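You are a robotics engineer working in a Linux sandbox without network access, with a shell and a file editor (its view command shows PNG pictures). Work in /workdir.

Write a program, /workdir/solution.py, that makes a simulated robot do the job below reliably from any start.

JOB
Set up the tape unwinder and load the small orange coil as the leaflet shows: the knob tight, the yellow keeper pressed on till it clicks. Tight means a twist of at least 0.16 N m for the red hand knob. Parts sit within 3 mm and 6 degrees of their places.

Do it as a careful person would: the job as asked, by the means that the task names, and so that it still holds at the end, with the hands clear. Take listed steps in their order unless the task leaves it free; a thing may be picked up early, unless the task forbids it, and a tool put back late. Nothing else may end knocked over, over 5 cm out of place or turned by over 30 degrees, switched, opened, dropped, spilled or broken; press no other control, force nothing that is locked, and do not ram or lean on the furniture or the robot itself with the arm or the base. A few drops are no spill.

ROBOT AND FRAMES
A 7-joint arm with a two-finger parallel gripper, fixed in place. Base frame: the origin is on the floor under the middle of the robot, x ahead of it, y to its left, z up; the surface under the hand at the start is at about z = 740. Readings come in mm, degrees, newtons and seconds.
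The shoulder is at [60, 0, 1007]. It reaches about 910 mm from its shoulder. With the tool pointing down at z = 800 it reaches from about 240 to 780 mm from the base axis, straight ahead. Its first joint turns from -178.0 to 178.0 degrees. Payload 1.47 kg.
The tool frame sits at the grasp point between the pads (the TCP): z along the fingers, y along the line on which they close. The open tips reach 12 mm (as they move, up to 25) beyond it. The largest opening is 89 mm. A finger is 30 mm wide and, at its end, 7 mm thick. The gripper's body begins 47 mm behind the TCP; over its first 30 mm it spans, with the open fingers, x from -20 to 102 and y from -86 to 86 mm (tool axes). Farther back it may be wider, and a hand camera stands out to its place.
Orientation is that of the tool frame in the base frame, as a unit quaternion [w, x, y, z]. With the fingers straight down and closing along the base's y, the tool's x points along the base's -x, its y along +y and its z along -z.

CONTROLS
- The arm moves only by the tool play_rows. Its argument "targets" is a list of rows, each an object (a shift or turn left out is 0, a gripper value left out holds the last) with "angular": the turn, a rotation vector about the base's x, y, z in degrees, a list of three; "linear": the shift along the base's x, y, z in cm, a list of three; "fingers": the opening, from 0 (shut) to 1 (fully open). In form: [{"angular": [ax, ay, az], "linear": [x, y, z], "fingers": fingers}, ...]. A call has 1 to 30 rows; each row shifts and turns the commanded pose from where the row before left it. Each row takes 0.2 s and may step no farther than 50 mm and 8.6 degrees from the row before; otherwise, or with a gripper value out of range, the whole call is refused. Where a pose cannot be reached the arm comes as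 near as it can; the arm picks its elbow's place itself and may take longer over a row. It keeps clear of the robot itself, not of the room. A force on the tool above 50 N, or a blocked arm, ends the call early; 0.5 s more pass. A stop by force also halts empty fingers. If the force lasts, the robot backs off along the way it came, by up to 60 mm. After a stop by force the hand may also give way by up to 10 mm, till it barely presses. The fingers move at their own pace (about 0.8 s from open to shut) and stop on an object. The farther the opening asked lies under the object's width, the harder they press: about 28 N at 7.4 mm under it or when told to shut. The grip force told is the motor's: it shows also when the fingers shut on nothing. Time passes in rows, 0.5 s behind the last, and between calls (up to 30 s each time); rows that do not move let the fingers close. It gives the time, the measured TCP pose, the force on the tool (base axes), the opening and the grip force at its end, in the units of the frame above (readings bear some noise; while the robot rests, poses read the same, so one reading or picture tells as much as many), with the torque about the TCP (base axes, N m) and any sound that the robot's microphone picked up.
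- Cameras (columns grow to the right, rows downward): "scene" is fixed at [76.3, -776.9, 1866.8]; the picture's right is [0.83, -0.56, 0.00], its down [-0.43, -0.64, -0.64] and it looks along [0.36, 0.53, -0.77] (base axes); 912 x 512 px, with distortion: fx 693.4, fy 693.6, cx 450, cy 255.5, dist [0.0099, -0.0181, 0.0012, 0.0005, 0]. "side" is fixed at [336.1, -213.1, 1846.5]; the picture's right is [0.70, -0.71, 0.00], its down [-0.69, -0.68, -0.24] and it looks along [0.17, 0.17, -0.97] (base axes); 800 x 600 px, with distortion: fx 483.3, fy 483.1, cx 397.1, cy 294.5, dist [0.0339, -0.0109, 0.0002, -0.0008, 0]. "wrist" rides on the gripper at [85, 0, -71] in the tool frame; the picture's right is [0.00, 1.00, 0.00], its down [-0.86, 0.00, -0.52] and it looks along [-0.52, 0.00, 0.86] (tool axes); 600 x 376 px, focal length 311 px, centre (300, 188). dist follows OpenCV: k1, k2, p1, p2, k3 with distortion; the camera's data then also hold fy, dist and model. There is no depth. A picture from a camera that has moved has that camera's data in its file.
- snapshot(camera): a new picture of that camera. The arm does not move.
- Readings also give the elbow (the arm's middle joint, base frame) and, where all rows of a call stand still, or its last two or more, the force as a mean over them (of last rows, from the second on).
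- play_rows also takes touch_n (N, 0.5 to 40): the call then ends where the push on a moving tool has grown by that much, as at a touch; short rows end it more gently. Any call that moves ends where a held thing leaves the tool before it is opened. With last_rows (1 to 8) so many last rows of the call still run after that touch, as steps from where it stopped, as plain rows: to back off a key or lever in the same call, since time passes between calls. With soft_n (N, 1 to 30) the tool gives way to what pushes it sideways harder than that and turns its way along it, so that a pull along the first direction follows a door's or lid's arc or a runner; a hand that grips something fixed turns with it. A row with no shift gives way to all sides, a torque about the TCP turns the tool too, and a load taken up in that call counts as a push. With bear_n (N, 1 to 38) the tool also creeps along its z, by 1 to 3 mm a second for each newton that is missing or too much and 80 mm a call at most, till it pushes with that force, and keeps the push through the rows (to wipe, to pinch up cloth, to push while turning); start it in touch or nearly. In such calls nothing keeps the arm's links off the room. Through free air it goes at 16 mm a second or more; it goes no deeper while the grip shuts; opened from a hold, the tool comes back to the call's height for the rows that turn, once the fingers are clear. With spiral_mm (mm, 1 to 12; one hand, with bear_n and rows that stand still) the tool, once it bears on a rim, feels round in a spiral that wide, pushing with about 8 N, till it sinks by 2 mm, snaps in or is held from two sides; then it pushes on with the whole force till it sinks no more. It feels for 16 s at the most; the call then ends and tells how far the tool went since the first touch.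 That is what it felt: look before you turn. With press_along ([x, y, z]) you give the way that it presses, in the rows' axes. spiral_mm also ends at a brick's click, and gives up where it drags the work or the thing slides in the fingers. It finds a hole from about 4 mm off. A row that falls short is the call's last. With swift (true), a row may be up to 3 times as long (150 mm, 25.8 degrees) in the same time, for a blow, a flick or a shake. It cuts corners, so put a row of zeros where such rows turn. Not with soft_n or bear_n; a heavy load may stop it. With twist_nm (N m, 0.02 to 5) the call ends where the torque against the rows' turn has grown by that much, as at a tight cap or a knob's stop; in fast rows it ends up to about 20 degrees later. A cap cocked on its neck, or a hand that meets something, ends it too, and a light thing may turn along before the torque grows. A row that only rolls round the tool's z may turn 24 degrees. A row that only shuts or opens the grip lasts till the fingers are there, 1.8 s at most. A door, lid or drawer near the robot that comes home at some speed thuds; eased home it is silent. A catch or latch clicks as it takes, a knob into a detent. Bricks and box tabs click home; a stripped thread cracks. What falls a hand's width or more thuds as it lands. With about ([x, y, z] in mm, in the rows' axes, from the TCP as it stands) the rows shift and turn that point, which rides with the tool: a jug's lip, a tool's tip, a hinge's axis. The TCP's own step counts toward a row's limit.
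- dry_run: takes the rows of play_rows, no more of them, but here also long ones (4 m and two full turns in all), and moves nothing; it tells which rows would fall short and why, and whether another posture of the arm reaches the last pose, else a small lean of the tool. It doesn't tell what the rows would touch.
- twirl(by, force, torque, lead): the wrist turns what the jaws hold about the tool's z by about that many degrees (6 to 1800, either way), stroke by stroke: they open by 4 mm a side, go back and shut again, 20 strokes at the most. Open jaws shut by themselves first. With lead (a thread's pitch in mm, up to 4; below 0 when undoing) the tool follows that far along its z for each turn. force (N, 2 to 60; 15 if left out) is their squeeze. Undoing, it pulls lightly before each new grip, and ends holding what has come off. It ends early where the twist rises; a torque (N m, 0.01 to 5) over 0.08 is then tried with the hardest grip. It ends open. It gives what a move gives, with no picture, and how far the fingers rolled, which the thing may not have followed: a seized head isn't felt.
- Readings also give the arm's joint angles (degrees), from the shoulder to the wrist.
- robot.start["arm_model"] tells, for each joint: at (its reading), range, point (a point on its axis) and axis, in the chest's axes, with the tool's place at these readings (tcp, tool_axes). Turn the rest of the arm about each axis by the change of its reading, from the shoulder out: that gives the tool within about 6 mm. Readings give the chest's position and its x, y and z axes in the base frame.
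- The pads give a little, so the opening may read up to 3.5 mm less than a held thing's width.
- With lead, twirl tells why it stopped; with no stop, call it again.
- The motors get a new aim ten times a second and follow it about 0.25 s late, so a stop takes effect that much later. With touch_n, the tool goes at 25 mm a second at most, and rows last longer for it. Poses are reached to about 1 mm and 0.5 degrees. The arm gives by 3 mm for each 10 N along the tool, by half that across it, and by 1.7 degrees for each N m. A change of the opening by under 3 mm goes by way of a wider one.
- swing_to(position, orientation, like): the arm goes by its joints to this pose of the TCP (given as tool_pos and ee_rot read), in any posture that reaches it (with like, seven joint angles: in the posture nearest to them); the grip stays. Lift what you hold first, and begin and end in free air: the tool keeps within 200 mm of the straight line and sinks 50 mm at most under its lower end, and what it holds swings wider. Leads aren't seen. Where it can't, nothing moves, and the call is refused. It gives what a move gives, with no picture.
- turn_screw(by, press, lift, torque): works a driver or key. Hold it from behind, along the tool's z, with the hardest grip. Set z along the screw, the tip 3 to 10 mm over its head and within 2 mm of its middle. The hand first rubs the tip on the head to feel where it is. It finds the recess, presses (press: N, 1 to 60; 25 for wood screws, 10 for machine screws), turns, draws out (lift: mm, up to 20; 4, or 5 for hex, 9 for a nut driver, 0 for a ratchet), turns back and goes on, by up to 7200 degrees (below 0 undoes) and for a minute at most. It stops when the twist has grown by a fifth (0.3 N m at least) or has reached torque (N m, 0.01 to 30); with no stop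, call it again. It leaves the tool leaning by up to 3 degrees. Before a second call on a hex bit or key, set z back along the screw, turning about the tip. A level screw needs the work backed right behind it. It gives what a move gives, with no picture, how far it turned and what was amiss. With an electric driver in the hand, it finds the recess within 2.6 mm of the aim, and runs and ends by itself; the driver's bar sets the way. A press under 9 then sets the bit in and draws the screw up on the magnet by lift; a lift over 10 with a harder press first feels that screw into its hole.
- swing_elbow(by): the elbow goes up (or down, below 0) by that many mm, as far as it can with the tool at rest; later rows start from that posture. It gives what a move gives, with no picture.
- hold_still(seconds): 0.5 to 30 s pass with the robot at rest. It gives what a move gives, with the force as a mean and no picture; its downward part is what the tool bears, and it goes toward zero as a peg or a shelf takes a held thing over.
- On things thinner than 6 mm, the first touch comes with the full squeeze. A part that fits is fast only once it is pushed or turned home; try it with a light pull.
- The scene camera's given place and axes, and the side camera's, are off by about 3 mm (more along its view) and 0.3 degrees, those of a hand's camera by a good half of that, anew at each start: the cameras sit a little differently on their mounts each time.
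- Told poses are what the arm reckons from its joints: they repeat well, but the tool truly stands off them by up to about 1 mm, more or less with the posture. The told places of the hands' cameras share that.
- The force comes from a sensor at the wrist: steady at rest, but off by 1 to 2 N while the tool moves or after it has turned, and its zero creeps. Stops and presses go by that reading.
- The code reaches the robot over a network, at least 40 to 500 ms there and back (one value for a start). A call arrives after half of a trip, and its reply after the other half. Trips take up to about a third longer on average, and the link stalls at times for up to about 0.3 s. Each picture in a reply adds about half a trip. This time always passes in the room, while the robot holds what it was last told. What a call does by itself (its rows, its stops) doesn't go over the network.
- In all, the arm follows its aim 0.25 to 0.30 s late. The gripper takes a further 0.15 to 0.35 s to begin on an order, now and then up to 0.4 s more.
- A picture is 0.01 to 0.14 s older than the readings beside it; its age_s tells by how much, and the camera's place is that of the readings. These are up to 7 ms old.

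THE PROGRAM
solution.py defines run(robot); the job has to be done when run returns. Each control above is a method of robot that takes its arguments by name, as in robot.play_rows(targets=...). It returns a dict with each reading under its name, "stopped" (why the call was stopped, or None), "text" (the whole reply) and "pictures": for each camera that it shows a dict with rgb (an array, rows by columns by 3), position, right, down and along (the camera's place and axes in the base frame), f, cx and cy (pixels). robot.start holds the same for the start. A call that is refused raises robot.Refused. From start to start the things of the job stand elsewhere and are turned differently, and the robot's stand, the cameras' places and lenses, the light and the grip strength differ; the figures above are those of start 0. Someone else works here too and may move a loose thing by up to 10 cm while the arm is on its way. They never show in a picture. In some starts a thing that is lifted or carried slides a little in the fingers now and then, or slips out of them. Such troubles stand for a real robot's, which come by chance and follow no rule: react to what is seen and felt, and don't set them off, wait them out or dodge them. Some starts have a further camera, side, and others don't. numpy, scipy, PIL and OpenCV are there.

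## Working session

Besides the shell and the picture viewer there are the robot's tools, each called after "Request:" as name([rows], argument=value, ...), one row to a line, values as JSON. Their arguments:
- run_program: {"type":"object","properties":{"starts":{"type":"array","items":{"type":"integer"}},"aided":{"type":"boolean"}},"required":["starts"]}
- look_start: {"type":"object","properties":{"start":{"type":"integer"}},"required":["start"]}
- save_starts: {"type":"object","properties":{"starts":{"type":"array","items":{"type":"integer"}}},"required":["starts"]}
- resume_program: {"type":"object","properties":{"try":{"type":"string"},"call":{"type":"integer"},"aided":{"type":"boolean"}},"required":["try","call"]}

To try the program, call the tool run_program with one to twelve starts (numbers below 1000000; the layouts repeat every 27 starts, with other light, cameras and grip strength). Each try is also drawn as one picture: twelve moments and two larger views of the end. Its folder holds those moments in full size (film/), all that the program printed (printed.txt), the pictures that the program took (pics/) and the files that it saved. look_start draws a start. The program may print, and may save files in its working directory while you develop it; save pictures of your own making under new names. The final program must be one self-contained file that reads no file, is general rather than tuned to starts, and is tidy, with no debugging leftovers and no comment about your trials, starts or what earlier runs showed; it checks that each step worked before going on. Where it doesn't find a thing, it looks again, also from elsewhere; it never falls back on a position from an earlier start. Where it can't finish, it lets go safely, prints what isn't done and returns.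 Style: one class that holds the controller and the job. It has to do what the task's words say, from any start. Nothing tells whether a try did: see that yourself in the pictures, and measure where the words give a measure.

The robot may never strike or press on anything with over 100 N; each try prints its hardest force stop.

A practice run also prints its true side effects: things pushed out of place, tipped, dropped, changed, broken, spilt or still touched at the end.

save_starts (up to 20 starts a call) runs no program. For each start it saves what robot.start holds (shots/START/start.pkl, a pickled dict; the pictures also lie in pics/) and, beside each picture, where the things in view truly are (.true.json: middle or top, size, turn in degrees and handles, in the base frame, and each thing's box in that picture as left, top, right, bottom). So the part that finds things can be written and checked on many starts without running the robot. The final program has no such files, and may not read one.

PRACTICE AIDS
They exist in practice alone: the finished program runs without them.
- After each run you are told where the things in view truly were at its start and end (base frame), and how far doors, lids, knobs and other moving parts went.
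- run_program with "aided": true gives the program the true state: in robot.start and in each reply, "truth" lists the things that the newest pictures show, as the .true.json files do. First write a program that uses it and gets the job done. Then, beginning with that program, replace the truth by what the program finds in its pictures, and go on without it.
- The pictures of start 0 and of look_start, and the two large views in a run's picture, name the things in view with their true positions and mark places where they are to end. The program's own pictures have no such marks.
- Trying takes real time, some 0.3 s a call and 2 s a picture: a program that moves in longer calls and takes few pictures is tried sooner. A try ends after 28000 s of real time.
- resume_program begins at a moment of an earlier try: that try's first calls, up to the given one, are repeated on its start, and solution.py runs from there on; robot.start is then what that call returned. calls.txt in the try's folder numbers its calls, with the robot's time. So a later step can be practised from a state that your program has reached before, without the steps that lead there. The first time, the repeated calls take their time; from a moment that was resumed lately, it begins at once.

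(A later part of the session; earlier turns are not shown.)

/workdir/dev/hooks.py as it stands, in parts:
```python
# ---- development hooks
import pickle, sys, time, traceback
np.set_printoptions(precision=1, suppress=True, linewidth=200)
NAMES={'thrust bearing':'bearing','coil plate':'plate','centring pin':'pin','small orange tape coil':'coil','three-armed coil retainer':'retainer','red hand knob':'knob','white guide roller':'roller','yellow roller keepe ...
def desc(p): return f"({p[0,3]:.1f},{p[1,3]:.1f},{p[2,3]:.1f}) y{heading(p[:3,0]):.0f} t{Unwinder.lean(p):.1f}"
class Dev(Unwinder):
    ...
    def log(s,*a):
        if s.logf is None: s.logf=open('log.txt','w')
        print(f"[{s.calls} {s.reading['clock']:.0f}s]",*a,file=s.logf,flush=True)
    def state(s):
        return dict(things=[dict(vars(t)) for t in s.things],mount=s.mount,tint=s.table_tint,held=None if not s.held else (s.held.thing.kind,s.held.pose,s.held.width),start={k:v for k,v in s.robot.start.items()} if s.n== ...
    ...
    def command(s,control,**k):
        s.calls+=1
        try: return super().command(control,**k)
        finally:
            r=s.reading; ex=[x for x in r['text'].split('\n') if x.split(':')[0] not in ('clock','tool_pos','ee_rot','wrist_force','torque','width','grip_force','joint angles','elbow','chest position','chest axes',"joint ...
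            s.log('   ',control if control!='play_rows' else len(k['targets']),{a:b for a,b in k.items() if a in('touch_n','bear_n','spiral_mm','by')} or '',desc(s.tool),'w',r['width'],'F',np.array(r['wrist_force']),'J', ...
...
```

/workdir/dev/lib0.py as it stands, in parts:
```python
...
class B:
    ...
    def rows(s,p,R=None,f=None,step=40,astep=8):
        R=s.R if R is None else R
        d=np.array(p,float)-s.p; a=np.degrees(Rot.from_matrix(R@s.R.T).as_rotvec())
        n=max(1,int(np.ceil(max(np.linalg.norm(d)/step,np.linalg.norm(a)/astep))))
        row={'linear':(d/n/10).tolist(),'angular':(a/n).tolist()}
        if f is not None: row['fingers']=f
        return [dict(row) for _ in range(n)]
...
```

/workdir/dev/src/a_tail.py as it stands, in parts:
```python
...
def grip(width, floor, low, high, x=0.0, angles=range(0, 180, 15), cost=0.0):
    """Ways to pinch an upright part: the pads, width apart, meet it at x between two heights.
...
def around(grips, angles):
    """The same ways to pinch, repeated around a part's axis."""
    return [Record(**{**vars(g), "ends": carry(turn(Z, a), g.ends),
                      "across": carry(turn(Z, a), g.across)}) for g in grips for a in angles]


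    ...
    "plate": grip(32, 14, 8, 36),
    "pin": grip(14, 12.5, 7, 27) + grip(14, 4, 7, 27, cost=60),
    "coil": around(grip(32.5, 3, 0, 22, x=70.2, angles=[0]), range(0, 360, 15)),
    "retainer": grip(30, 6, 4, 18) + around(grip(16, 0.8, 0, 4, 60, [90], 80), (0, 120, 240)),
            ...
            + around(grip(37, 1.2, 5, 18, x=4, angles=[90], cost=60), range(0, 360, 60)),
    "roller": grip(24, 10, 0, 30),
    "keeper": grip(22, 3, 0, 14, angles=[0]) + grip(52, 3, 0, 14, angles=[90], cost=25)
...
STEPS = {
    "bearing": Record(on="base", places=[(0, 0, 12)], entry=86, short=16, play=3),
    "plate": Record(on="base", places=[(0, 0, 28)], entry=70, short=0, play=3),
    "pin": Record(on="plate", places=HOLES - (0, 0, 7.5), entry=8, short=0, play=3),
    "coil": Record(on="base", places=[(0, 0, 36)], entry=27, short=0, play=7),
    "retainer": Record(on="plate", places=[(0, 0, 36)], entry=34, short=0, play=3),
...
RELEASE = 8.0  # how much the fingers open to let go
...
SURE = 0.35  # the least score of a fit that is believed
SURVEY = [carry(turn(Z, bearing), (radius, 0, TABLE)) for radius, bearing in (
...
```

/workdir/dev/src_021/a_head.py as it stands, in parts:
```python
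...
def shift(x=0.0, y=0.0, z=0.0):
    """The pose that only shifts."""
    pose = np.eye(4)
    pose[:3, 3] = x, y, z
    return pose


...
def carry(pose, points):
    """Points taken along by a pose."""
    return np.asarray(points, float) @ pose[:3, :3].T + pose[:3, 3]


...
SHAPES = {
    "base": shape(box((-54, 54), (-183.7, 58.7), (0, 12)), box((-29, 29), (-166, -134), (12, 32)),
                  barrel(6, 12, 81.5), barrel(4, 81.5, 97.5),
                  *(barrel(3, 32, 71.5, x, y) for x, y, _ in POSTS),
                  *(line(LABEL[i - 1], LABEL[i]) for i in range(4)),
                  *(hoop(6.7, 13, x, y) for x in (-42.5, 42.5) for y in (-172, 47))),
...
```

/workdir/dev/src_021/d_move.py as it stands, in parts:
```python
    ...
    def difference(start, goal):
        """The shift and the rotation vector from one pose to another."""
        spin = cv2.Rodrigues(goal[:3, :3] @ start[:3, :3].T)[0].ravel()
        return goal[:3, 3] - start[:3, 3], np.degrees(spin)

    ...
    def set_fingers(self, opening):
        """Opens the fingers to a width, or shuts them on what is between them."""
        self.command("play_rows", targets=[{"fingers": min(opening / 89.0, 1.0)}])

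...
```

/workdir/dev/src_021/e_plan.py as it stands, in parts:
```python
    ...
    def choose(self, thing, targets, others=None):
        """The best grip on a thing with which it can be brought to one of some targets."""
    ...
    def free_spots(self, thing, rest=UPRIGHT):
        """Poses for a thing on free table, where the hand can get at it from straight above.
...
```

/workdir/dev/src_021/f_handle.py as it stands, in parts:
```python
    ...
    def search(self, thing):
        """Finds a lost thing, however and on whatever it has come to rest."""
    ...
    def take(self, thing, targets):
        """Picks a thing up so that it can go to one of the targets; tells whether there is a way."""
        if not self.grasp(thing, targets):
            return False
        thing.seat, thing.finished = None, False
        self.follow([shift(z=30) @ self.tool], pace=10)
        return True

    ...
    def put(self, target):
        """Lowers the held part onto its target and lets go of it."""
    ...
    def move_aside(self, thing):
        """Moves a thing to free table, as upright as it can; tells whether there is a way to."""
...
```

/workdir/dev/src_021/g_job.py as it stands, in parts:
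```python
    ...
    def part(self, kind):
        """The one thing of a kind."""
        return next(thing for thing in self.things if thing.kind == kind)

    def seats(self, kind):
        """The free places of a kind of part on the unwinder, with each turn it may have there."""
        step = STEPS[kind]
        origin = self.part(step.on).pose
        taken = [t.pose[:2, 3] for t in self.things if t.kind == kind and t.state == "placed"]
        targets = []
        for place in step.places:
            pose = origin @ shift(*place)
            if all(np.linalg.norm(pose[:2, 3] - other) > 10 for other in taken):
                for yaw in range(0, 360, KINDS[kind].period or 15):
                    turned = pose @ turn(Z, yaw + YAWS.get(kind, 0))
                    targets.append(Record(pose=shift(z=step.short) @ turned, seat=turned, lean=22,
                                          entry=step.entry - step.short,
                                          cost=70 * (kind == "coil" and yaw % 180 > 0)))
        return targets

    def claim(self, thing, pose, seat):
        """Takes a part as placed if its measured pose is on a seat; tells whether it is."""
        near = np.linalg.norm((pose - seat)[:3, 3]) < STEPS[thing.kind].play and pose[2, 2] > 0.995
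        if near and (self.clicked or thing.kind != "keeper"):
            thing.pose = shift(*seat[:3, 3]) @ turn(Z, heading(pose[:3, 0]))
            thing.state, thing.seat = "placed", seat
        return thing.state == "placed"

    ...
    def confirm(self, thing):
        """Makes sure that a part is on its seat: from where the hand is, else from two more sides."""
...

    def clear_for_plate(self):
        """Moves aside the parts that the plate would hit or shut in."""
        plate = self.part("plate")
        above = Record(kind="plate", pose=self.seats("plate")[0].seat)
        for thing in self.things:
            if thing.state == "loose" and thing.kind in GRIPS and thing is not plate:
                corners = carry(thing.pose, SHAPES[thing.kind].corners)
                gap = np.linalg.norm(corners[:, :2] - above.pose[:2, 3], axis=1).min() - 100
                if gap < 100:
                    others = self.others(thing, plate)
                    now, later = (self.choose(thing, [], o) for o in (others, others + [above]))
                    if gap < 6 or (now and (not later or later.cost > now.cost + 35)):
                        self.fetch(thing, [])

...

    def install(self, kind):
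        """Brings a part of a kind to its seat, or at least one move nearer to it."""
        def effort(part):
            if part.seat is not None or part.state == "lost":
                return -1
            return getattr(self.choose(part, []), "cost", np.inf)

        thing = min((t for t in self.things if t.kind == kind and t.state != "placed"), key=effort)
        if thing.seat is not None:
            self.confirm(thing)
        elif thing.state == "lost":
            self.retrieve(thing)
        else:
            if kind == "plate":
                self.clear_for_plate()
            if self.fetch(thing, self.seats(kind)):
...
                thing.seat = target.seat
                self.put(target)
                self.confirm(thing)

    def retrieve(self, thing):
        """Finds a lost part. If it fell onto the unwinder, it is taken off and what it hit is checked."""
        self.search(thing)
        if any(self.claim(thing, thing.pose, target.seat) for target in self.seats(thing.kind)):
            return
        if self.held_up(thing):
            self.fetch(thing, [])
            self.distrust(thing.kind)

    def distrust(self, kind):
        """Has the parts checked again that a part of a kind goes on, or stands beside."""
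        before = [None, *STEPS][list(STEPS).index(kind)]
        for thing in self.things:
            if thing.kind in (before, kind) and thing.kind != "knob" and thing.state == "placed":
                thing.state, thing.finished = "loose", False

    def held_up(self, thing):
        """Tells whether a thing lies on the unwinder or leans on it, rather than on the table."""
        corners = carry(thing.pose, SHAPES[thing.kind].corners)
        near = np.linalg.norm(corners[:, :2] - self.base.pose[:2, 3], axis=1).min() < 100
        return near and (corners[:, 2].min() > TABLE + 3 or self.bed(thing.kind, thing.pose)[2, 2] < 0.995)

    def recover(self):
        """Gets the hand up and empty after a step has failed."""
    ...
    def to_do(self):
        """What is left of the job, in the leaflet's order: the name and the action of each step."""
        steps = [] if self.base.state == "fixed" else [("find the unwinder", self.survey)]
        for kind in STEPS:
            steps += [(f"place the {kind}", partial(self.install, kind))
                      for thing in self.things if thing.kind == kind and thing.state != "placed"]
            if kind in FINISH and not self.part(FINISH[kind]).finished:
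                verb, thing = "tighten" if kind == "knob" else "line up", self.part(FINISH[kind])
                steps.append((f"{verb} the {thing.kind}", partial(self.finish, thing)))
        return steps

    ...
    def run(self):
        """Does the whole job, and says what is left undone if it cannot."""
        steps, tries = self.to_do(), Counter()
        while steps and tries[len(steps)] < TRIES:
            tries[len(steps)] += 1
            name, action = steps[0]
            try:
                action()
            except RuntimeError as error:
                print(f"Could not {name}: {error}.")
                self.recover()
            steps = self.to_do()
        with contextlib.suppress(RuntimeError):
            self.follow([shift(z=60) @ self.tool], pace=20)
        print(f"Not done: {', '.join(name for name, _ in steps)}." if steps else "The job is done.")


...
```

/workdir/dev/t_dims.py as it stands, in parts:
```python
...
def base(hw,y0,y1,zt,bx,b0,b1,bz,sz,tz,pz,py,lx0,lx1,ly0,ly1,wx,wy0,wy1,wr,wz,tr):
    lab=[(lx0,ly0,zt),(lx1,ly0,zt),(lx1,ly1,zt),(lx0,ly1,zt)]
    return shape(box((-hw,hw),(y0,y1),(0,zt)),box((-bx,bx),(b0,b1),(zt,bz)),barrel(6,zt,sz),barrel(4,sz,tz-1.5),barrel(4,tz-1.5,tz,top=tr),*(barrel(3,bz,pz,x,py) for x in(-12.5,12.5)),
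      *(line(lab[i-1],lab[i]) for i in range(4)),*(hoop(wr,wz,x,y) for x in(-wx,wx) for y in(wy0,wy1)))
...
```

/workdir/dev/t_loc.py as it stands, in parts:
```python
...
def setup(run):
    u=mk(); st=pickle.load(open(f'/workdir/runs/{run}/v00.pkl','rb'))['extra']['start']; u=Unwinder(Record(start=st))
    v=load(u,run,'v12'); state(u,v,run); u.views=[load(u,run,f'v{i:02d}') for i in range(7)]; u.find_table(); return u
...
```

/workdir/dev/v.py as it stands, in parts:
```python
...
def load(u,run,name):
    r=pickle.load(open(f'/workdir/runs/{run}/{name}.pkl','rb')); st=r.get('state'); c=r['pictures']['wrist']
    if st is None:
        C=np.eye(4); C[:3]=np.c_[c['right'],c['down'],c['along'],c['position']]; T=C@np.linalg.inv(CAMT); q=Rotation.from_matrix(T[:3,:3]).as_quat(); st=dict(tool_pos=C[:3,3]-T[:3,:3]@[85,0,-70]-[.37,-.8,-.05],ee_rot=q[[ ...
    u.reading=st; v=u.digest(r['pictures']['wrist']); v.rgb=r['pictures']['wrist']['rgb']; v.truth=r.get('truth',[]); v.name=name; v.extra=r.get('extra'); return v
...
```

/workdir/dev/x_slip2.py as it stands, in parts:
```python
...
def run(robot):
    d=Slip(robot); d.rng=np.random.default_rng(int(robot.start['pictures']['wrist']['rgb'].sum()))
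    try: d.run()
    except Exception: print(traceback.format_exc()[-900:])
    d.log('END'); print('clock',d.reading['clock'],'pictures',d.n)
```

Request:
run_program(starts=[19,48,50,51,52,53], aided=true)

```text
start 19: the program ran to its end; ended at 964 s after 446 calls; force stops 0; side effects: none; picture: runs/022_start19/film.png
truly, at the start (base frame, mm): thrust bearing middle [737.0, -63.0, 748.0], turned -72.0 degrees; coil plate middle [678.0, 180.0, 758.0], turned 62.0 degrees; centring pin middle [387.0, -187.0, 757.0], turned -62.0 degrees; centring pin middle [369.0, -123.0, 757.0], turned -84.0 degrees; centring pin middle [608.0, -407.0, 757.0], turned 13.0 degrees; small orange tape coil middle [790.0, -356.0, 751.0], turned 147.0 degrees; three-armed coil retainer middle [665.0, 458.0, 749.0], turned -151.0 degrees; white guide roller middle [454.0, 54.0, 755.0], turned -42.0 degrees; white guide roller middle [751.0, -146.0, 755.0], turned -148.0 degrees; red hand knob middle [427.0, 159.0, 749.0], turned 117.0 degrees; yellow roller keeper middle [423.0, -135.0, 747.0], turned 111.0 degrees
truly, at the end (base frame, mm): thrust bearing middle [560.0, 41.0, 760.0], turned -76.0 degrees; coil plate middle [560.0, 40.0, 786.0], turned 30.0 degrees; centring pin middle [607.0, 40.0, 785.0], turned -32.0 degrees; centring pin middle [536.0, 81.0, 785.0], turned -85.0 degrees; centring pin middle [537.0, -1.0, 785.0], turned 52.0 degrees; small orange tape coil middle [561.0, 40.0, 787.0], turned -90.0 degrees; three-armed coil retainer middle [552.0, 26.0, 813.0], turned 149.0 degrees; white guide roller middle [548.0, -110.0, 787.0], turned -87.0 degrees; white guide roller middle [572.0, -110.0, 787.0], turned -133.0 degrees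; red hand knob middle [560.0, 40.0, 832.0], turned 100.0 degrees; yellow roller keeper middle [560.0, -110.0, 810.0], turned -90.0 degrees; leaflet middle [929.0, 0.0, 873.0], turned -90.0 degrees
Could not place the retainer: the retainer slipped out of the fingers.
Could not place the knob: the knob slipped out of the fingers.
Could not place the keeper: the keeper slipped out of the fingers.
The job is done.
clock 964.1 pictures 96

start 48: the program ran to its end; ended at 1776 s after 775 calls; force stops 0; side effects: none; picture: runs/022_start48/film.png
truly, at the start (base frame, mm): thrust bearing middle [377.0, -250.0, 748.0], turned -7.0 degrees; coil plate middle [676.0, 36.0, 758.0], turned 4.0 degrees; centring pin middle [408.0, -597.0, 757.0], turned 104.0 degrees; centring pin middle [583.0, -389.0, 757.0], turned -57.0 degrees; centring pin middle [714.0, -420.0, 757.0], turned 76.0 degrees; small orange tape coil middle [696.0, -580.0, 751.0], turned 101.0 degrees; three-armed coil retainer middle [698.0, 307.0, 749.0], turned 140.0 degrees; white guide roller middle [727.0, -228.0, 755.0], turned 104.0 degrees; white guide roller middle [345.0, -450.0, 755.0], turned 121.0 degrees; red hand knob middle [407.0, -178.0, 749.0], turned -45.0 degrees; yellow roller keeper middle [693.0, -179.0, 747.0], turned 70.0 degrees
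truly, at the end (base frame, mm): thrust bearing middle [560.0, -160.0, 760.0], turned 25.0 degrees; coil plate middle [560.0, -160.0, 786.0], turned 30.0 degrees; centring pin middle [537.0, -201.0, 785.0], turned 51.0 degrees; centring pin middle [537.0, -119.0, 785.0], turned -42.0 degrees; centring pin middle [607.0, -160.0, 785.0], turned 78.0 degrees; small orange tape coil middle [561.0, -160.0, 787.0], turned 86.0 degrees; three-armed coil retainer middle [553.0, -174.0, 813.0], turned 155.0 degrees; white guide roller middle [727.0, -228.0, 755.0], turned 104.0 degrees; white guide roller middle [345.0, -450.0, 755.0], turned 121.0 degrees; red hand knob middle [571.0, -194.0, 794.0], turned 56.0 degrees; yellow roller keeper middle [693.0, -179.0, 747.0], turned 70.0 degrees; leaflet middle [915.0, -281.0, 873.0], turned -90.0 degrees
Could not place the pin: the pin slipped out of the fingers.
Could not place the pin: the pin slipped out of the fingers.
Could not place the knob: the knob slipped out of the fingers.
Could not place the knob: there is no way to get hold of the knob.
Could not place the knob: there is no way to get hold of the knob.
Could not place the knob: there is no way to get hold of the knob.
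Could not place the knob: there is no way to get hold of the knob.
Could not place the knob: there is no way to get hold of the knob.
Could not place the knob: there is no way to get hold of the knob.
Could not place the knob: there is no way to get hold of the knob.
Could not place the knob: there is no way to get hold of the knob.
Could not place the knob: there is no way to get hold of the knob.
Could not place the knob: there is no way to get hold of the knob.
Could not place the knob: there is no way to get hold of the knob.
Could not place the knob: there is no way to get hold of the knob.
Could not place the knob: there is no way to get hold of the knob.
Could not place the knob: there is no way to get hold of the knob.
Could not place the knob: there is no way to get hold of the knob.
Could not place the knob: there is no way to get hold of the knob.
Could not place the knob: there is no way to get hold of the knob.
Could not place the knob: there is no way to get hold of the knob.
Could not place the knob: there is no way to get hold of the knob.
Not done: place the knob, tighten the knob, place the roller, place the roller, place the keeper.
clock 1775.9 pictures 196

start 50: the program ran to its end; ended at 3640 s after 1547 calls; force stops 0; side effects: none; picture: runs/022_start50/film.png
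truly, at the start (base frame, mm): thrust bearing middle [681.0, -385.0, 748.0], turned -164.0 degrees; coil plate middle [475.0, 41.0, 758.0], turned 105.0 degrees; centring pin middle [387.0, -328.0, 757.0], turned -124.0 degrees; centring pin middle [559.0, -480.0, 757.0], turned -51.0 degrees; centring pin middle [425.0, -351.0, 757.0], turned -108.0 degrees; small orange tape coil middle [534.0, -689.0, 751.0], turned 176.0 degrees; three-armed coil retainer middle [623.0, 261.0, 749.0], turned 172.0 degrees; white guide roller middle [658.0, -163.0, 755.0], turned -24.0 degrees; white guide roller middle [699.0, -215.0, 755.0], turned 112.0 degrees; red hand knob middle [655.0, -80.0, 749.0], turned -66.0 degrees; yellow roller keeper middle [445.0, -250.0, 747.0], turned 122.0 degrees; leaflet middle [837.0, -106.0, 873.0], turned -89.0 degrees
truly, at the end (base frame, mm): thrust bearing middle [560.0, -160.0, 760.0], turned -150.0 degrees; coil plate middle [560.0, -160.0, 786.0], turned 30.0 degrees; centring pin middle [536.0, -119.0, 785.0], turned -94.0 degrees; centring pin middle [537.0, -201.0, 785.0], turned 9.0 degrees; centring pin middle [607.0, -160.0, 786.0], turned -173.0 degrees; small orange tape coil middle [560.0, -160.0, 787.0], turned -90.0 degrees; three-armed coil retainer middle [552.0, -175.0, 813.0], turned 151.0 degrees; white guide roller middle [662.0, -141.0, 755.0], turned -27.0 degrees; white guide roller middle [699.0, -215.0, 755.0], turned 112.0 degrees; red hand knob middle [560.0, -160.0, 832.0], turned -86.0 degrees; yellow roller keeper middle [445.0, -250.0, 747.0], turned 122.0 degrees
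Could not place the plate: the knob slipped out of the fingers.
Could not place the plate: the roller slipped out of the fingers.
Could not place the pin: the pin slipped out of the fingers.
Could not place the pin: the pin slipped out of the fingers.
Could not place the pin: the pin slipped out of the fingers.
Could not place the roller: the roller is not to be found.
Could not place the roller: the roller is not to be found.
Could not place the roller: the roller is not to be found.
Could not place the roller: the roller is not to be found.
Could not place the roller: the roller is not to be found.
Could not place the roller: the roller is not to be found.
Could not place the roller: the roller is not to be found.
Could not place the roller: the roller is not to be found.
Could not place the roller: the roller is not to be found.
Could not place the roller: the roller is not to be found.
Could not place the roller: the roller is not to be found.
Could not place the roller: the roller is not to be found.
Could not place the roller: the roller is not to be found.
Could not place the roller: the roller is not to be found.
Could not place the roller: the roller is not to be found.
Could not place the roller: the roller is not to be found.
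Could not place the roller: the roller is not to be found.
Could not place the roller: the roller is not to be found.
Could not place the roller: the roller is not to be found.
Could not place the roller: the roller is not to be found.
Not done: place the roller, place the roller, place the keeper.
clock 3640.1 pictures 430

start 51: the program ran to its end; ended at 1337 s after 649 calls; force stops 0; side effects: none; picture: runs/022_start51/film.png
truly, at the start (base frame, mm): thrust bearing middle [381.0, -417.0, 748.0], turned 26.0 degrees; coil plate middle [559.0, 132.0, 758.0], turned 6.0 degrees; centring pin middle [646.0, -40.0, 757.0], turned 8.0 degrees; centring pin middle [439.0, -254.0, 757.0], turned -123.0 degrees; centring pin middle [641.0, -505.0, 757.0], turned -9.0 degrees; small orange tape coil middle [635.0, -384.0, 751.0], turned -89.0 degrees; three-armed coil retainer middle [517.0, 413.0, 749.0], turned 65.0 degrees; white guide roller middle [652.0, -99.0, 755.0], turned -63.0 degrees; white guide roller middle [708.0, -241.0, 755.0], turned -45.0 degrees; red hand knob middle [345.0, -24.0, 749.0], turned -50.0 degrees; yellow roller keeper middle [507.0, -540.0, 747.0], turned 82.0 degrees
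truly, at the end (base frame, mm): thrust bearing middle [560.0, -60.0, 760.0], turned 76.0 degrees; coil plate middle [560.0, -60.0, 786.0], turned 32.0 degrees; centring pin middle [535.0, -20.0, 785.0], turned -176.0 degrees; centring pin middle [606.0, -58.0, 785.0], turned -92.0 degrees; centring pin middle [538.0, -101.0, 785.0], turned 22.0 degrees; small orange tape coil middle [561.0, -59.0, 787.0], turned -91.0 degrees; three-armed coil retainer middle [551.0, -46.0, 813.0], turned 32.0 degrees; white guide roller middle [573.0, -209.0, 787.0], turned -83.0 degrees; white guide roller middle [547.0, -209.0, 787.0], turned -29.0 degrees; red hand knob middle [560.0, -60.0, 832.0], turned -21.0 degrees; yellow roller keeper middle [560.0, -210.0, 810.0], turned 90.0 degrees; leaflet middle [865.0, -17.0, 873.0], turned -91.0 degrees
Could not place the pin: the pin slipped out of the fingers.
Could not place the pin: the pin slipped out of the fingers.
Could not place the coil: the coil slipped out of the fingers.
Could not place the knob: the knob slipped out of the fingers.
Could not place the keeper: the keeper slipped out of the fingers.
The job is done.
clock 1337.2 pictures 145

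start 52: the program ran to its end; ended at 1430 s after 695 calls; force stops 0; side effects: none; picture: runs/022_start52/film.png
truly, at the start (base frame, mm): thrust bearing middle [412.0, -69.0, 748.0], turned -56.0 degrees; coil plate middle [579.0, 230.0, 758.0], turned 92.0 degrees; centring pin middle [670.0, 23.0, 757.0], turned 128.0 degrees; centring pin middle [448.0, -146.0, 757.0], turned 148.0 degrees; centring pin middle [602.0, -410.0, 757.0], turned 15.0 degrees; small orange tape coil middle [695.0, -290.0, 751.0], turned -90.0 degrees; three-armed coil retainer middle [567.0, 503.0, 749.0], turned -149.0 degrees; white guide roller middle [573.0, -237.0, 755.0], turned 38.0 degrees; white guide roller middle [700.0, -46.0, 755.0], turned 150.0 degrees; red hand knob middle [372.0, 169.0, 749.0], turned -76.0 degrees; yellow roller keeper middle [332.0, -268.0, 747.0], turned 81.0 degrees
truly, at the end (base frame, mm): thrust bearing middle [560.0, 40.0, 760.0], turned -45.0 degrees; coil plate middle [560.0, 40.0, 786.0], turned 30.0 degrees; centring pin middle [608.0, 40.0, 785.0], turned 128.0 degrees; centring pin middle [537.0, -1.0, 785.0], turned -87.0 degrees; centring pin middle [537.0, 81.0, 785.0], turned 31.0 degrees; small orange tape coil middle [561.0, 40.0, 787.0], turned -98.0 degrees; three-armed coil retainer middle [552.0, 26.0, 813.0], turned 150.0 degrees; white guide roller middle [548.0, -110.0, 787.0], turned 53.0 degrees; white guide roller middle [670.0, 21.0, 755.0], turned 162.0 degrees; red hand knob middle [560.0, 40.0, 832.0], turned -81.0 degrees; yellow roller keeper middle [332.0, -268.0, 747.0], turned 81.0 degrees; leaflet middle [875.0, 86.0, 873.0], turned -80.0 degrees
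Could not place the plate: the plate slipped out of the fingers.
Could not place the pin: the pin slipped out of the fingers.
Could not place the pin: the pin is not where it was.
Could not place the coil: the coil slipped out of the fingers.
Could not place the knob: the knob slipped out of the fingers.
Could not place the roller: the roller is not where it was.
Could not place the roller: there is no way to get hold of the roller.
Could not place the roller: there is no way to get hold of the roller.
Could not place the roller: there is no way to get hold of the roller.
Could not place the roller: there is no way to get hold of the roller.
Could not place the roller: there is no way to get hold of the roller.
Could not place the roller: there is no way to get hold of the roller.
Could not place the roller: there is no way to get hold of the roller.
Could not place the roller: there is no way to get hold of the roller.
Could not place the roller: there is no way to get hold of the roller.
Could not place the roller: there is no way to get hold of the roller.
Not done: place the roller, place the keeper.
clock 1429.5 pictures 170

start 53: the program ran to its end; ended at 4669 s after 1815 calls; force stops 0; side effects: none; picture: runs/022_start53/film.png
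truly, at the start (base frame, mm): thrust bearing middle [737.0, 21.0, 748.0], turned -100.0 degrees; coil plate middle [563.0, 316.0, 758.0], turned 15.0 degrees; centring pin middle [755.0, -147.0, 757.0], turned 88.0 degrees; centring pin middle [332.0, -103.0, 757.0], turned -67.0 degrees; centring pin middle [452.0, -64.0, 757.0], turned -128.0 degrees; small orange tape coil middle [624.0, -257.0, 751.0], turned 2.0 degrees; three-armed coil retainer middle [631.0, 548.0, 749.0], turned 3.0 degrees; white guide roller middle [681.0, -63.0, 755.0], turned -107.0 degrees; white guide roller middle [650.0, -454.0, 755.0], turned 149.0 degrees; red hand knob middle [419.0, 44.0, 749.0], turned -61.0 degrees; yellow roller keeper middle [488.0, -193.0, 747.0], turned -128.0 degrees
truly, at the end (base frame, mm): thrust bearing middle [560.0, 40.0, 760.0], turned -102.0 degrees; coil plate middle [560.0, 40.0, 786.0], turned 29.0 degrees; centring pin middle [537.0, 81.0, 785.0], turned 132.0 degrees; centring pin middle [536.0, 0.0, 785.0], turned -37.0 degrees; centring pin middle [607.0, 40.0, 785.0], turned -114.0 degrees; small orange tape coil middle [559.0, 40.0, 787.0], turned 89.0 degrees; three-armed coil retainer middle [577.0, 41.0, 813.0], turned -89.0 degrees; white guide roller middle [681.0, -63.0, 755.0], turned -107.0 degrees; white guide roller middle [650.0, -454.0, 755.0], turned 149.0 degrees; red hand knob middle [530.0, 37.0, 793.0], turned -77.0 degrees; yellow roller keeper middle [488.0, -193.0, 747.0], turned -128.0 degrees
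Could not place the knob: the knob slipped out of the fingers.
Could not place the knob: there is no way to get hold of the knob.
Could not place the knob: there is no way to get hold of the knob.
Could not place the knob: there is no way to get hold of the knob.
Could not place the knob: there is no way to get hold of the knob.
Could not place the knob: there is no way to get hold of the knob.
Could not place the knob: there is no way to get hold of the knob.
Could not place the knob: there is no way to get hold of the knob.
Could not place the knob: there is no way to get hold of the knob.
Could not place the knob: there is no way to get hold of the knob.
Could not place the knob: there is no way to get hold of the knob.
Could not place the knob: there is no way to get hold of the knob.
Could not place the knob: there is no way to get hold of the knob.
Could not place the knob: there is no way to get hold of the knob.
Could not place the knob: there is no way to get hold of the knob.
Could not place the knob: there is no way to get hold of the knob.
Could not place the knob: there is no way to get hold of the knob.
Could not place the knob: there is no way to get hold of the knob.
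Could not place the knob: there is no way to get hold of the knob.
Could not place the knob: there is no way to get hold of the knob.
Not done: place the knob, tighten the knob, place the roller, place the roller, place the keeper.
clock 4668.9 pictures 535
```

```bash
cd /workdir/dev; cat > t_slips.py <<'E'
import glob,re,os
for p in sorted(glob.glob('/workdir/runs/0[12]*/log.txt')):
    L=open(p).read().split('\n'); run=p.split('/')[-2]
    if run.startswith('017'): continue
    for i,l in enumerate(L):
        if 'TROUBLE' in l and ('slipped' in l or 'left' in l):
            j=max(k for k in range(i) if 'TAKE' in L[k] or 'SQUARE' in L[k])
            if any('DROP' in x for x in L[j:i]): continue
            c=[k for k in range(j,i) if re.search(r'\]\s+\d+ ',L[k])]
            t=lambda x:int(re.search(r' (\d+)s\]',x)[1]); pos=lambda x:re.search(r'\((.*?)\)',x)[1]
            k=[k for k in range(j,i) if 'took True' in L[k]]
            loc=[x for x in L[i:] if 'LOCATE' in x or 'detect' in x][:1]
            print(run[:3]+'/'+run[9:],L[j].split()[3],'from',pos(L[j]),'rows',L[c[-1]].split()[2],re.sub(r'.*?(heard|stopped|$)',r'\1',L[c[-1]],1)[:34],'calls after lift',len([x for x in c if k and x>k[0]]),'hand',pos(L[c[-1]]),'->',pos(loc[0]) if loc and '(' in loc[0] else '')
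E
python3 t_slips.py | sed 's/\.[0-9]\([, ]\|$\)/\1/g'
```

```text
016/10 coil from 652,-612,740 rows 30 stopped in row 13: the held thing  calls after lift 1 hand 657,-441,875 -> 687,-540,740
016/3 keeper from 414,-456,740 rows 13 stopped in row 12: the held thing  calls after lift 1 hand 555,-272,863 -> 475,-394,740
016/7 plate from 475,36,740 rows 4  calls after lift 0 hand 476,37,809 -> 474,37,740
016/7 coil from 671,-542,740 rows 30 stopped in row 17: the held thing  calls after lift 1 hand 677,-386,883 -> 655,-498,740
020/42 pin from 702,-182,740 rows 4  calls after lift 0 hand 704,-182,807 -> 703,-183,740
020/47 retainer from 554,341,740 rows 23 heard: thud stopped in row 11: the calls after lift 1 hand 592,199,889 -> 569,312,740
020/47 retainer from 568,311,740 rows 25 stopped in row 7: the held thing l calls after lift 1 hand 579,273,890 -> 575,304,740
020/47 retainer from 575,304,740 rows 22 heard: thud stopped in row 9: the  calls after lift 1 hand 594,215,890 -> 575,302,740
021/19 roller from 750,-146,740 rows 15 heard: thud stopped in row 13: the calls after lift 1 hand 604,-116,876 -> 703,-134,740
021/25 pin from 601,-409,740 rows 18 stopped in row 2: the held thing l calls after lift 1 hand 604,-410,830 -> 602,-409,740
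021/25 keeper from 560,-170,740 rows 9 stopped in row 3: the held thing l calls after lift 1 hand 561,-169,817 -> 560,-170,740/workdir/dev/t_slips.py:13: DeprecationWarning: 'count' is passed as positional argument
  print(run[:3]+'/'+run[9:],L[j].split()[3],'from',pos(L[j]),'rows',L[c[-1]].split()[2],re.sub(r'.*?(heard|stopped|$)',r'\1',L[c[-1]],1)[:34],'calls after lift',len([x for x in c if k and x>k[0]]),'hand',pos(L[c[-1]]),'->',pos(loc[0]) if loc and '(' in loc[0] else '')
```

```bash
cd /workdir/dev; python3 - <<'E'
def sub(p,a,b):
    s=open(p).read(); assert s.count(a)==1,(p,a,s.count(a)); open(p,'w').write(s.replace(a,b))
def method(p,name,new):
    s=open(p).read(); i=s.index(f'    def {name}('); import re
    m=re.search(r'\n\n(    def |    @|    # --|\ndef )',s[i:]); j=i+m.start()+1 if m else len(s)
    open(p,'w').write(s[:i]+new+s[j:])
g='src/g_job.py'
method(g,'clear_for_plate','''    def in_plates_way(self):
        """A loose part that the plate would hit or shut in, or None."""
        plate = self.part("plate")
        above = Record(kind="plate", pose=self.seats("plate")[0].seat)
        for thing in self.loose_parts(plate):
            corners = carry(thing.pose, SHAPES[thing.kind].corners)
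            gap = np.linalg.norm(corners[:, :2] - above.pose[:2, 3], axis=1).min() - 100
            if gap < 100:
                others = self.others(thing, plate)
                now, later = (self.choose(thing, [], those) for those in (others, others + [above]))
                if gap < 6 or (now and (not later or later.cost > now.cost + 35)):
                    return thing
        return None
''')
method(g,'fetch','''    def shift_about(self, thing):
        """Moves a part to free table, or else one that hems it in or lies over it."""
        if self.move_aside(thing):
            return
        near = sorted(self.loose_parts(thing), key=lambda t: np.linalg.norm((t.pose - thing.pose)[:2, 3]))
        for other in near[:4]:
            if self.choose(thing, self.free_spots(thing), self.others(thing, other)) and self.move_aside(other):
                return
        stack = [t for kind in STEPS for t in self.things if t.kind == kind and t.seat is not None]
        uncovered = (self.held_up(thing) and stack and stack[-1].kind in ("pin", "coil", "retainer")
                     and self.move_aside(stack[-1]))
        thing.state = "lost"
        if not uncovered:
            raise RuntimeError(f"there is no way to get hold of the {thing.kind}")
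''')
method(g,'install','''    def install(self, kind):
        """Brings a part of a kind to its seat, or at least one move nearer to it."""
        def effort(part):
            if part.seat is not None or part.state == "lost":
                return -1
            return getattr(self.choose(part, []), "cost", np.inf)

        thing = min((t for t in self.things if t.kind == kind and t.state != "placed"), key=effort)
        if thing.seat is not None:
            self.confirm(thing)
        elif thing.state == "lost":
            self.retrieve(thing)
        elif kind == "plate" and (obstacle := self.in_plates_way()):
            self.shift_about(obstacle)
        elif self.take(thing, self.seats(kind)):
            target = self.bring(self.seats(kind), self.held.planned)
            thing.seat = target.seat
            self.put(target)
            self.confirm(thing)
        else:
            self.shift_about(thing)
''')
method(g,'retrieve','''    def retrieve(self, thing):
        """Finds a lost part. If it fell onto the unwinder, what it may have hit is checked again."""
        self.search(thing)
        placed = any(self.claim(thing, thing.pose, target.seat) for target in self.seats(thing.kind))
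        if not placed and self.held_up(thing):
            self.distrust(thing.kind)
''')
sub(g,'''    def seats(self, kind):''','''    def loose_parts(self, *apart):
        """The parts that lie about at known places, apart from the given ones."""
        return [t for t in self.others(*apart) if t.kind in STEPS and t.seat is None]

    def seats(self, kind):''')
sub(g,'''        steps = [] if self.base.state == "fixed" else [("find the unwinder", self.survey)]
''','''        steps = [] if self.base.state == "fixed" else [("find the unwinder", self.survey)]
        steps += [(f"find the {thing.kind} again", partial(self.retrieve, thing)) for thing in self.things
                  if thing.state == "lost" and thing.pose is not None and thing.seat is None]
        steps += [(f"take the fallen {thing.kind} off the unwinder", partial(self.shift_about, thing))
                  for thing in self.loose_parts() if self.held_up(thing)]
''')
sub(g,'''        steps, tries = self.to_do(), Counter()
        while steps and tries[len(steps)] < TRIES:
            tries[len(steps)] += 1
            name, action = steps[0]
            try:
                action()
            except RuntimeError as error:
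                print(f"Could not {name}: {error}.")
                self.recover()
            steps = self.to_do()
''','''        steps, troubles = self.to_do(), Counter()
        for _ in range(MOVES):
            if not steps or TRIES in troubles.values():
                break
            name, action = steps[0]
            try:
                action()
            except RuntimeError as error:
                print(f"Could not {name}: {error}.")
                troubles[str(error)] += 1
                self.recover()
            steps = self.to_do()
''')
t='src/a_tail.py'
sub(t,'TRIES = 20  # moves that one step may take\n','TRIES = 8  # how often the same trouble may come before the job is given up\nMOVES = 90  # how many moves the whole job may take\n')
sub(t,'''    "roller": grip(24, 10, 0, 30),''','''    "roller": grip(24, 10, 0, 30) + around(grip(24, 10, 0, 30, x=8, angles=[90], cost=90), range(0, 360, 20)),''')
sub(t,'''    "pin": grip(14, 12.5, 7, 27) + grip(14, 4, 7, 27, cost=60),''','''    "pin": grip(14, 12.5, 7, 27) + grip(14, 4, 7, 27, cost=60)
           + around(grip(14, 12.5, 7, 27, x=10, angles=[90], cost=90), range(0, 360, 20)),''')
sub('src/f_handle.py','''        thing.seat, thing.finished = None, False
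        self.follow([shift(z=30) @ self.tool], pace=10)
''','''        lift = 30 + STEPS[thing.kind].entry * (thing.seat is not None)
        thing.seat, thing.finished = None, False
        self.follow([shift(z=lift) @ self.tool], pace=10)
''')
E
cat > x_slip3.py <<'E'

class Slip(Dev):
    """drops within the first 30..220 mm of the carry, as the real slips do"""
    armed=False
    def bring(s,targets,fb):
        k=s.held.thing.kind; s.count=getattr(s,'count',Counter())
        s.armed=s.rng.random()<(0.45 if s.count[k]<1 else 0.15); s.count[k]+=s.armed
        return super().bring(targets,fb)
    def follow(s,poses,pace=45.0,opening=None,**g):
        if not(s.armed and s.held and len(poses)>4): return super().follow(poses,pace,opening,**g)
        s.armed=False; rows=[];last=s.tool; far=s.rng.uniform(20,190); gone=0; mark=None
        for i,pose in enumerate(poses):
            move,spin=s.difference(last,pose); c=int(max(np.linalg.norm(move)/45,np.linalg.norm(spin)/8))+1
            for _ in range(c):
                rows.append({"linear":(move/c/10).tolist(),"angular":(spin/c).tolist()}); gone+=np.linalg.norm(move)/c
                if mark is None and gone>far: mark=len(rows)-1
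            last=pose
        mark=max(0,(mark if mark is not None else len(rows)-1)-2); rows=rows[:mark+6]
        s.log('DROP',s.held.thing.kind,'after',round(far))
        rows[mark]['fingers']=min(1,(s.held.width+14)/89); rows+=[{}]*3
        cut=max(0,len(rows)-30)
        if cut: s.command('play_rows',targets=rows[:cut])
        s.command('play_rows',targets=rows[cut:]); s.set_fingers(0)
def run(robot):
    d=Slip(robot); d.rng=np.random.default_rng(int(robot.start['pictures']['wrist']['rgb'].sum()))
    try: d.run()
    except Exception: print(traceback.format_exc()[-900:])
    d.log('END'); print('clock',d.reading['clock'],'pictures',d.n)
E
python3 - <<'E'
s=open('/workdir/dev/hooks.py').read()
s=s.replace("import pickle, sys, time, traceback\n","import pickle, sys, time, traceback, builtins\ndef print(*a,**k):\n    if not (a and str(a[0]).startswith('Could not')): builtins.print(*a,**k)\n")
s=s.replace("d.log('END')","d.log('END')")
open('/workdir/dev/hooks.py','w').write(s)
E
sh build.sh dev/x_slip2.py; grep -n "fetch" src/*.py hooks.py; cat > t_x.py <<'E'
from t_loc import *
run='022_start52'; u=setup(run); fs=sorted(glob.glob(f'/workdir/runs/{run}/v1[0-9][0-9].pkl')); v=load(u,run,os.path.basename(fs[-1])[:-4]); state(u,v,run)
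th=[t for t in u.things if t.kind=='roller' and t.state!='placed'][0]; th.state='loose'; print(desc(th.pose)); t0=time.time()
for tg in (u.seats('roller'),u.free_spots(th)):
    p=u.choose(th,tg); print(p and (p.cost,p.hold[:3,3]),time.time()-t0)
E
python3 t_x.py
```

```text
1604 solution.py
(670.6,21.3,740.0) yaw 0.0 tilt 0.0
(np.float64(147.15694111431225), array([-8.  ,  0.  , 34.92])) 2.9278154373168945
(np.float64(161.3827222677082), array([-8.  ,  0.  , 34.92])) 6.460875034332275
```

```bash
cd /workdir; ls dev dev/src; wc -l dev/src/*; ls runs | tail -20
```

```text
dev:
_all.py
brief.sh
build.sh
colstat.py
g.py
hooks.py
key.sh
leaf.png
leaf9.png
lib0.py
lib1.py
p1.py
p2.py
p3.py
p4.py
p5.py
p6.py
p7.py
seg.sh
sheet.py
sheet_scene_0.png
sheet_scene_18.png
sheet_scene_9.png
sheet_side_0.png
sheet_side_18.png
sheet_side_9.png
show.sh
sol_015.py
sol_016.py
src
src_016
src_021
survey.py
t_19.py
t_cal.py
t_cal2.py
t_det.py
t_dims.py
t_dims2.py
t_dims3.py
t_dims5.py
t_end.py
t_flip.py
t_hand.py
t_hue.py
t_ik.py
t_leaf.py
t_lf.py
t_loc.py
t_p2.py
t_p3.py
t_plan.py
t_plate.py
t_rest.py
t_show.py
t_slips.py
t_sur.py
t_tab.py
t_track.py
t_x.py
t_y.py
v.py
x_drop.py
x_slip.py
x_slip2.py
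x_slip3.py
z.png
z1.png

dev/src:
a_head.py
a_tail.py
b_see.py
c_find.py
d_move.py
e_plan.py
f_handle.py
g_job.py
  161 dev/src/a_head.py
  118 dev/src/a_tail.py
  219 dev/src/b_see.py
  206 dev/src/c_find.py
  140 dev/src/d_move.py
  138 dev/src/e_plan.py
  270 dev/src/f_handle.py
  270 dev/src/g_job.py
 1522 total
020_start42
020_start43
020_start44
020_start45
020_start46
020_start47
021_start19
021_start25
021_start26
021_start48
021_start49
021_start50
021_start51
021_start54
022_start19
022_start48
022_start50
022_start51
022_start52
022_start53
```

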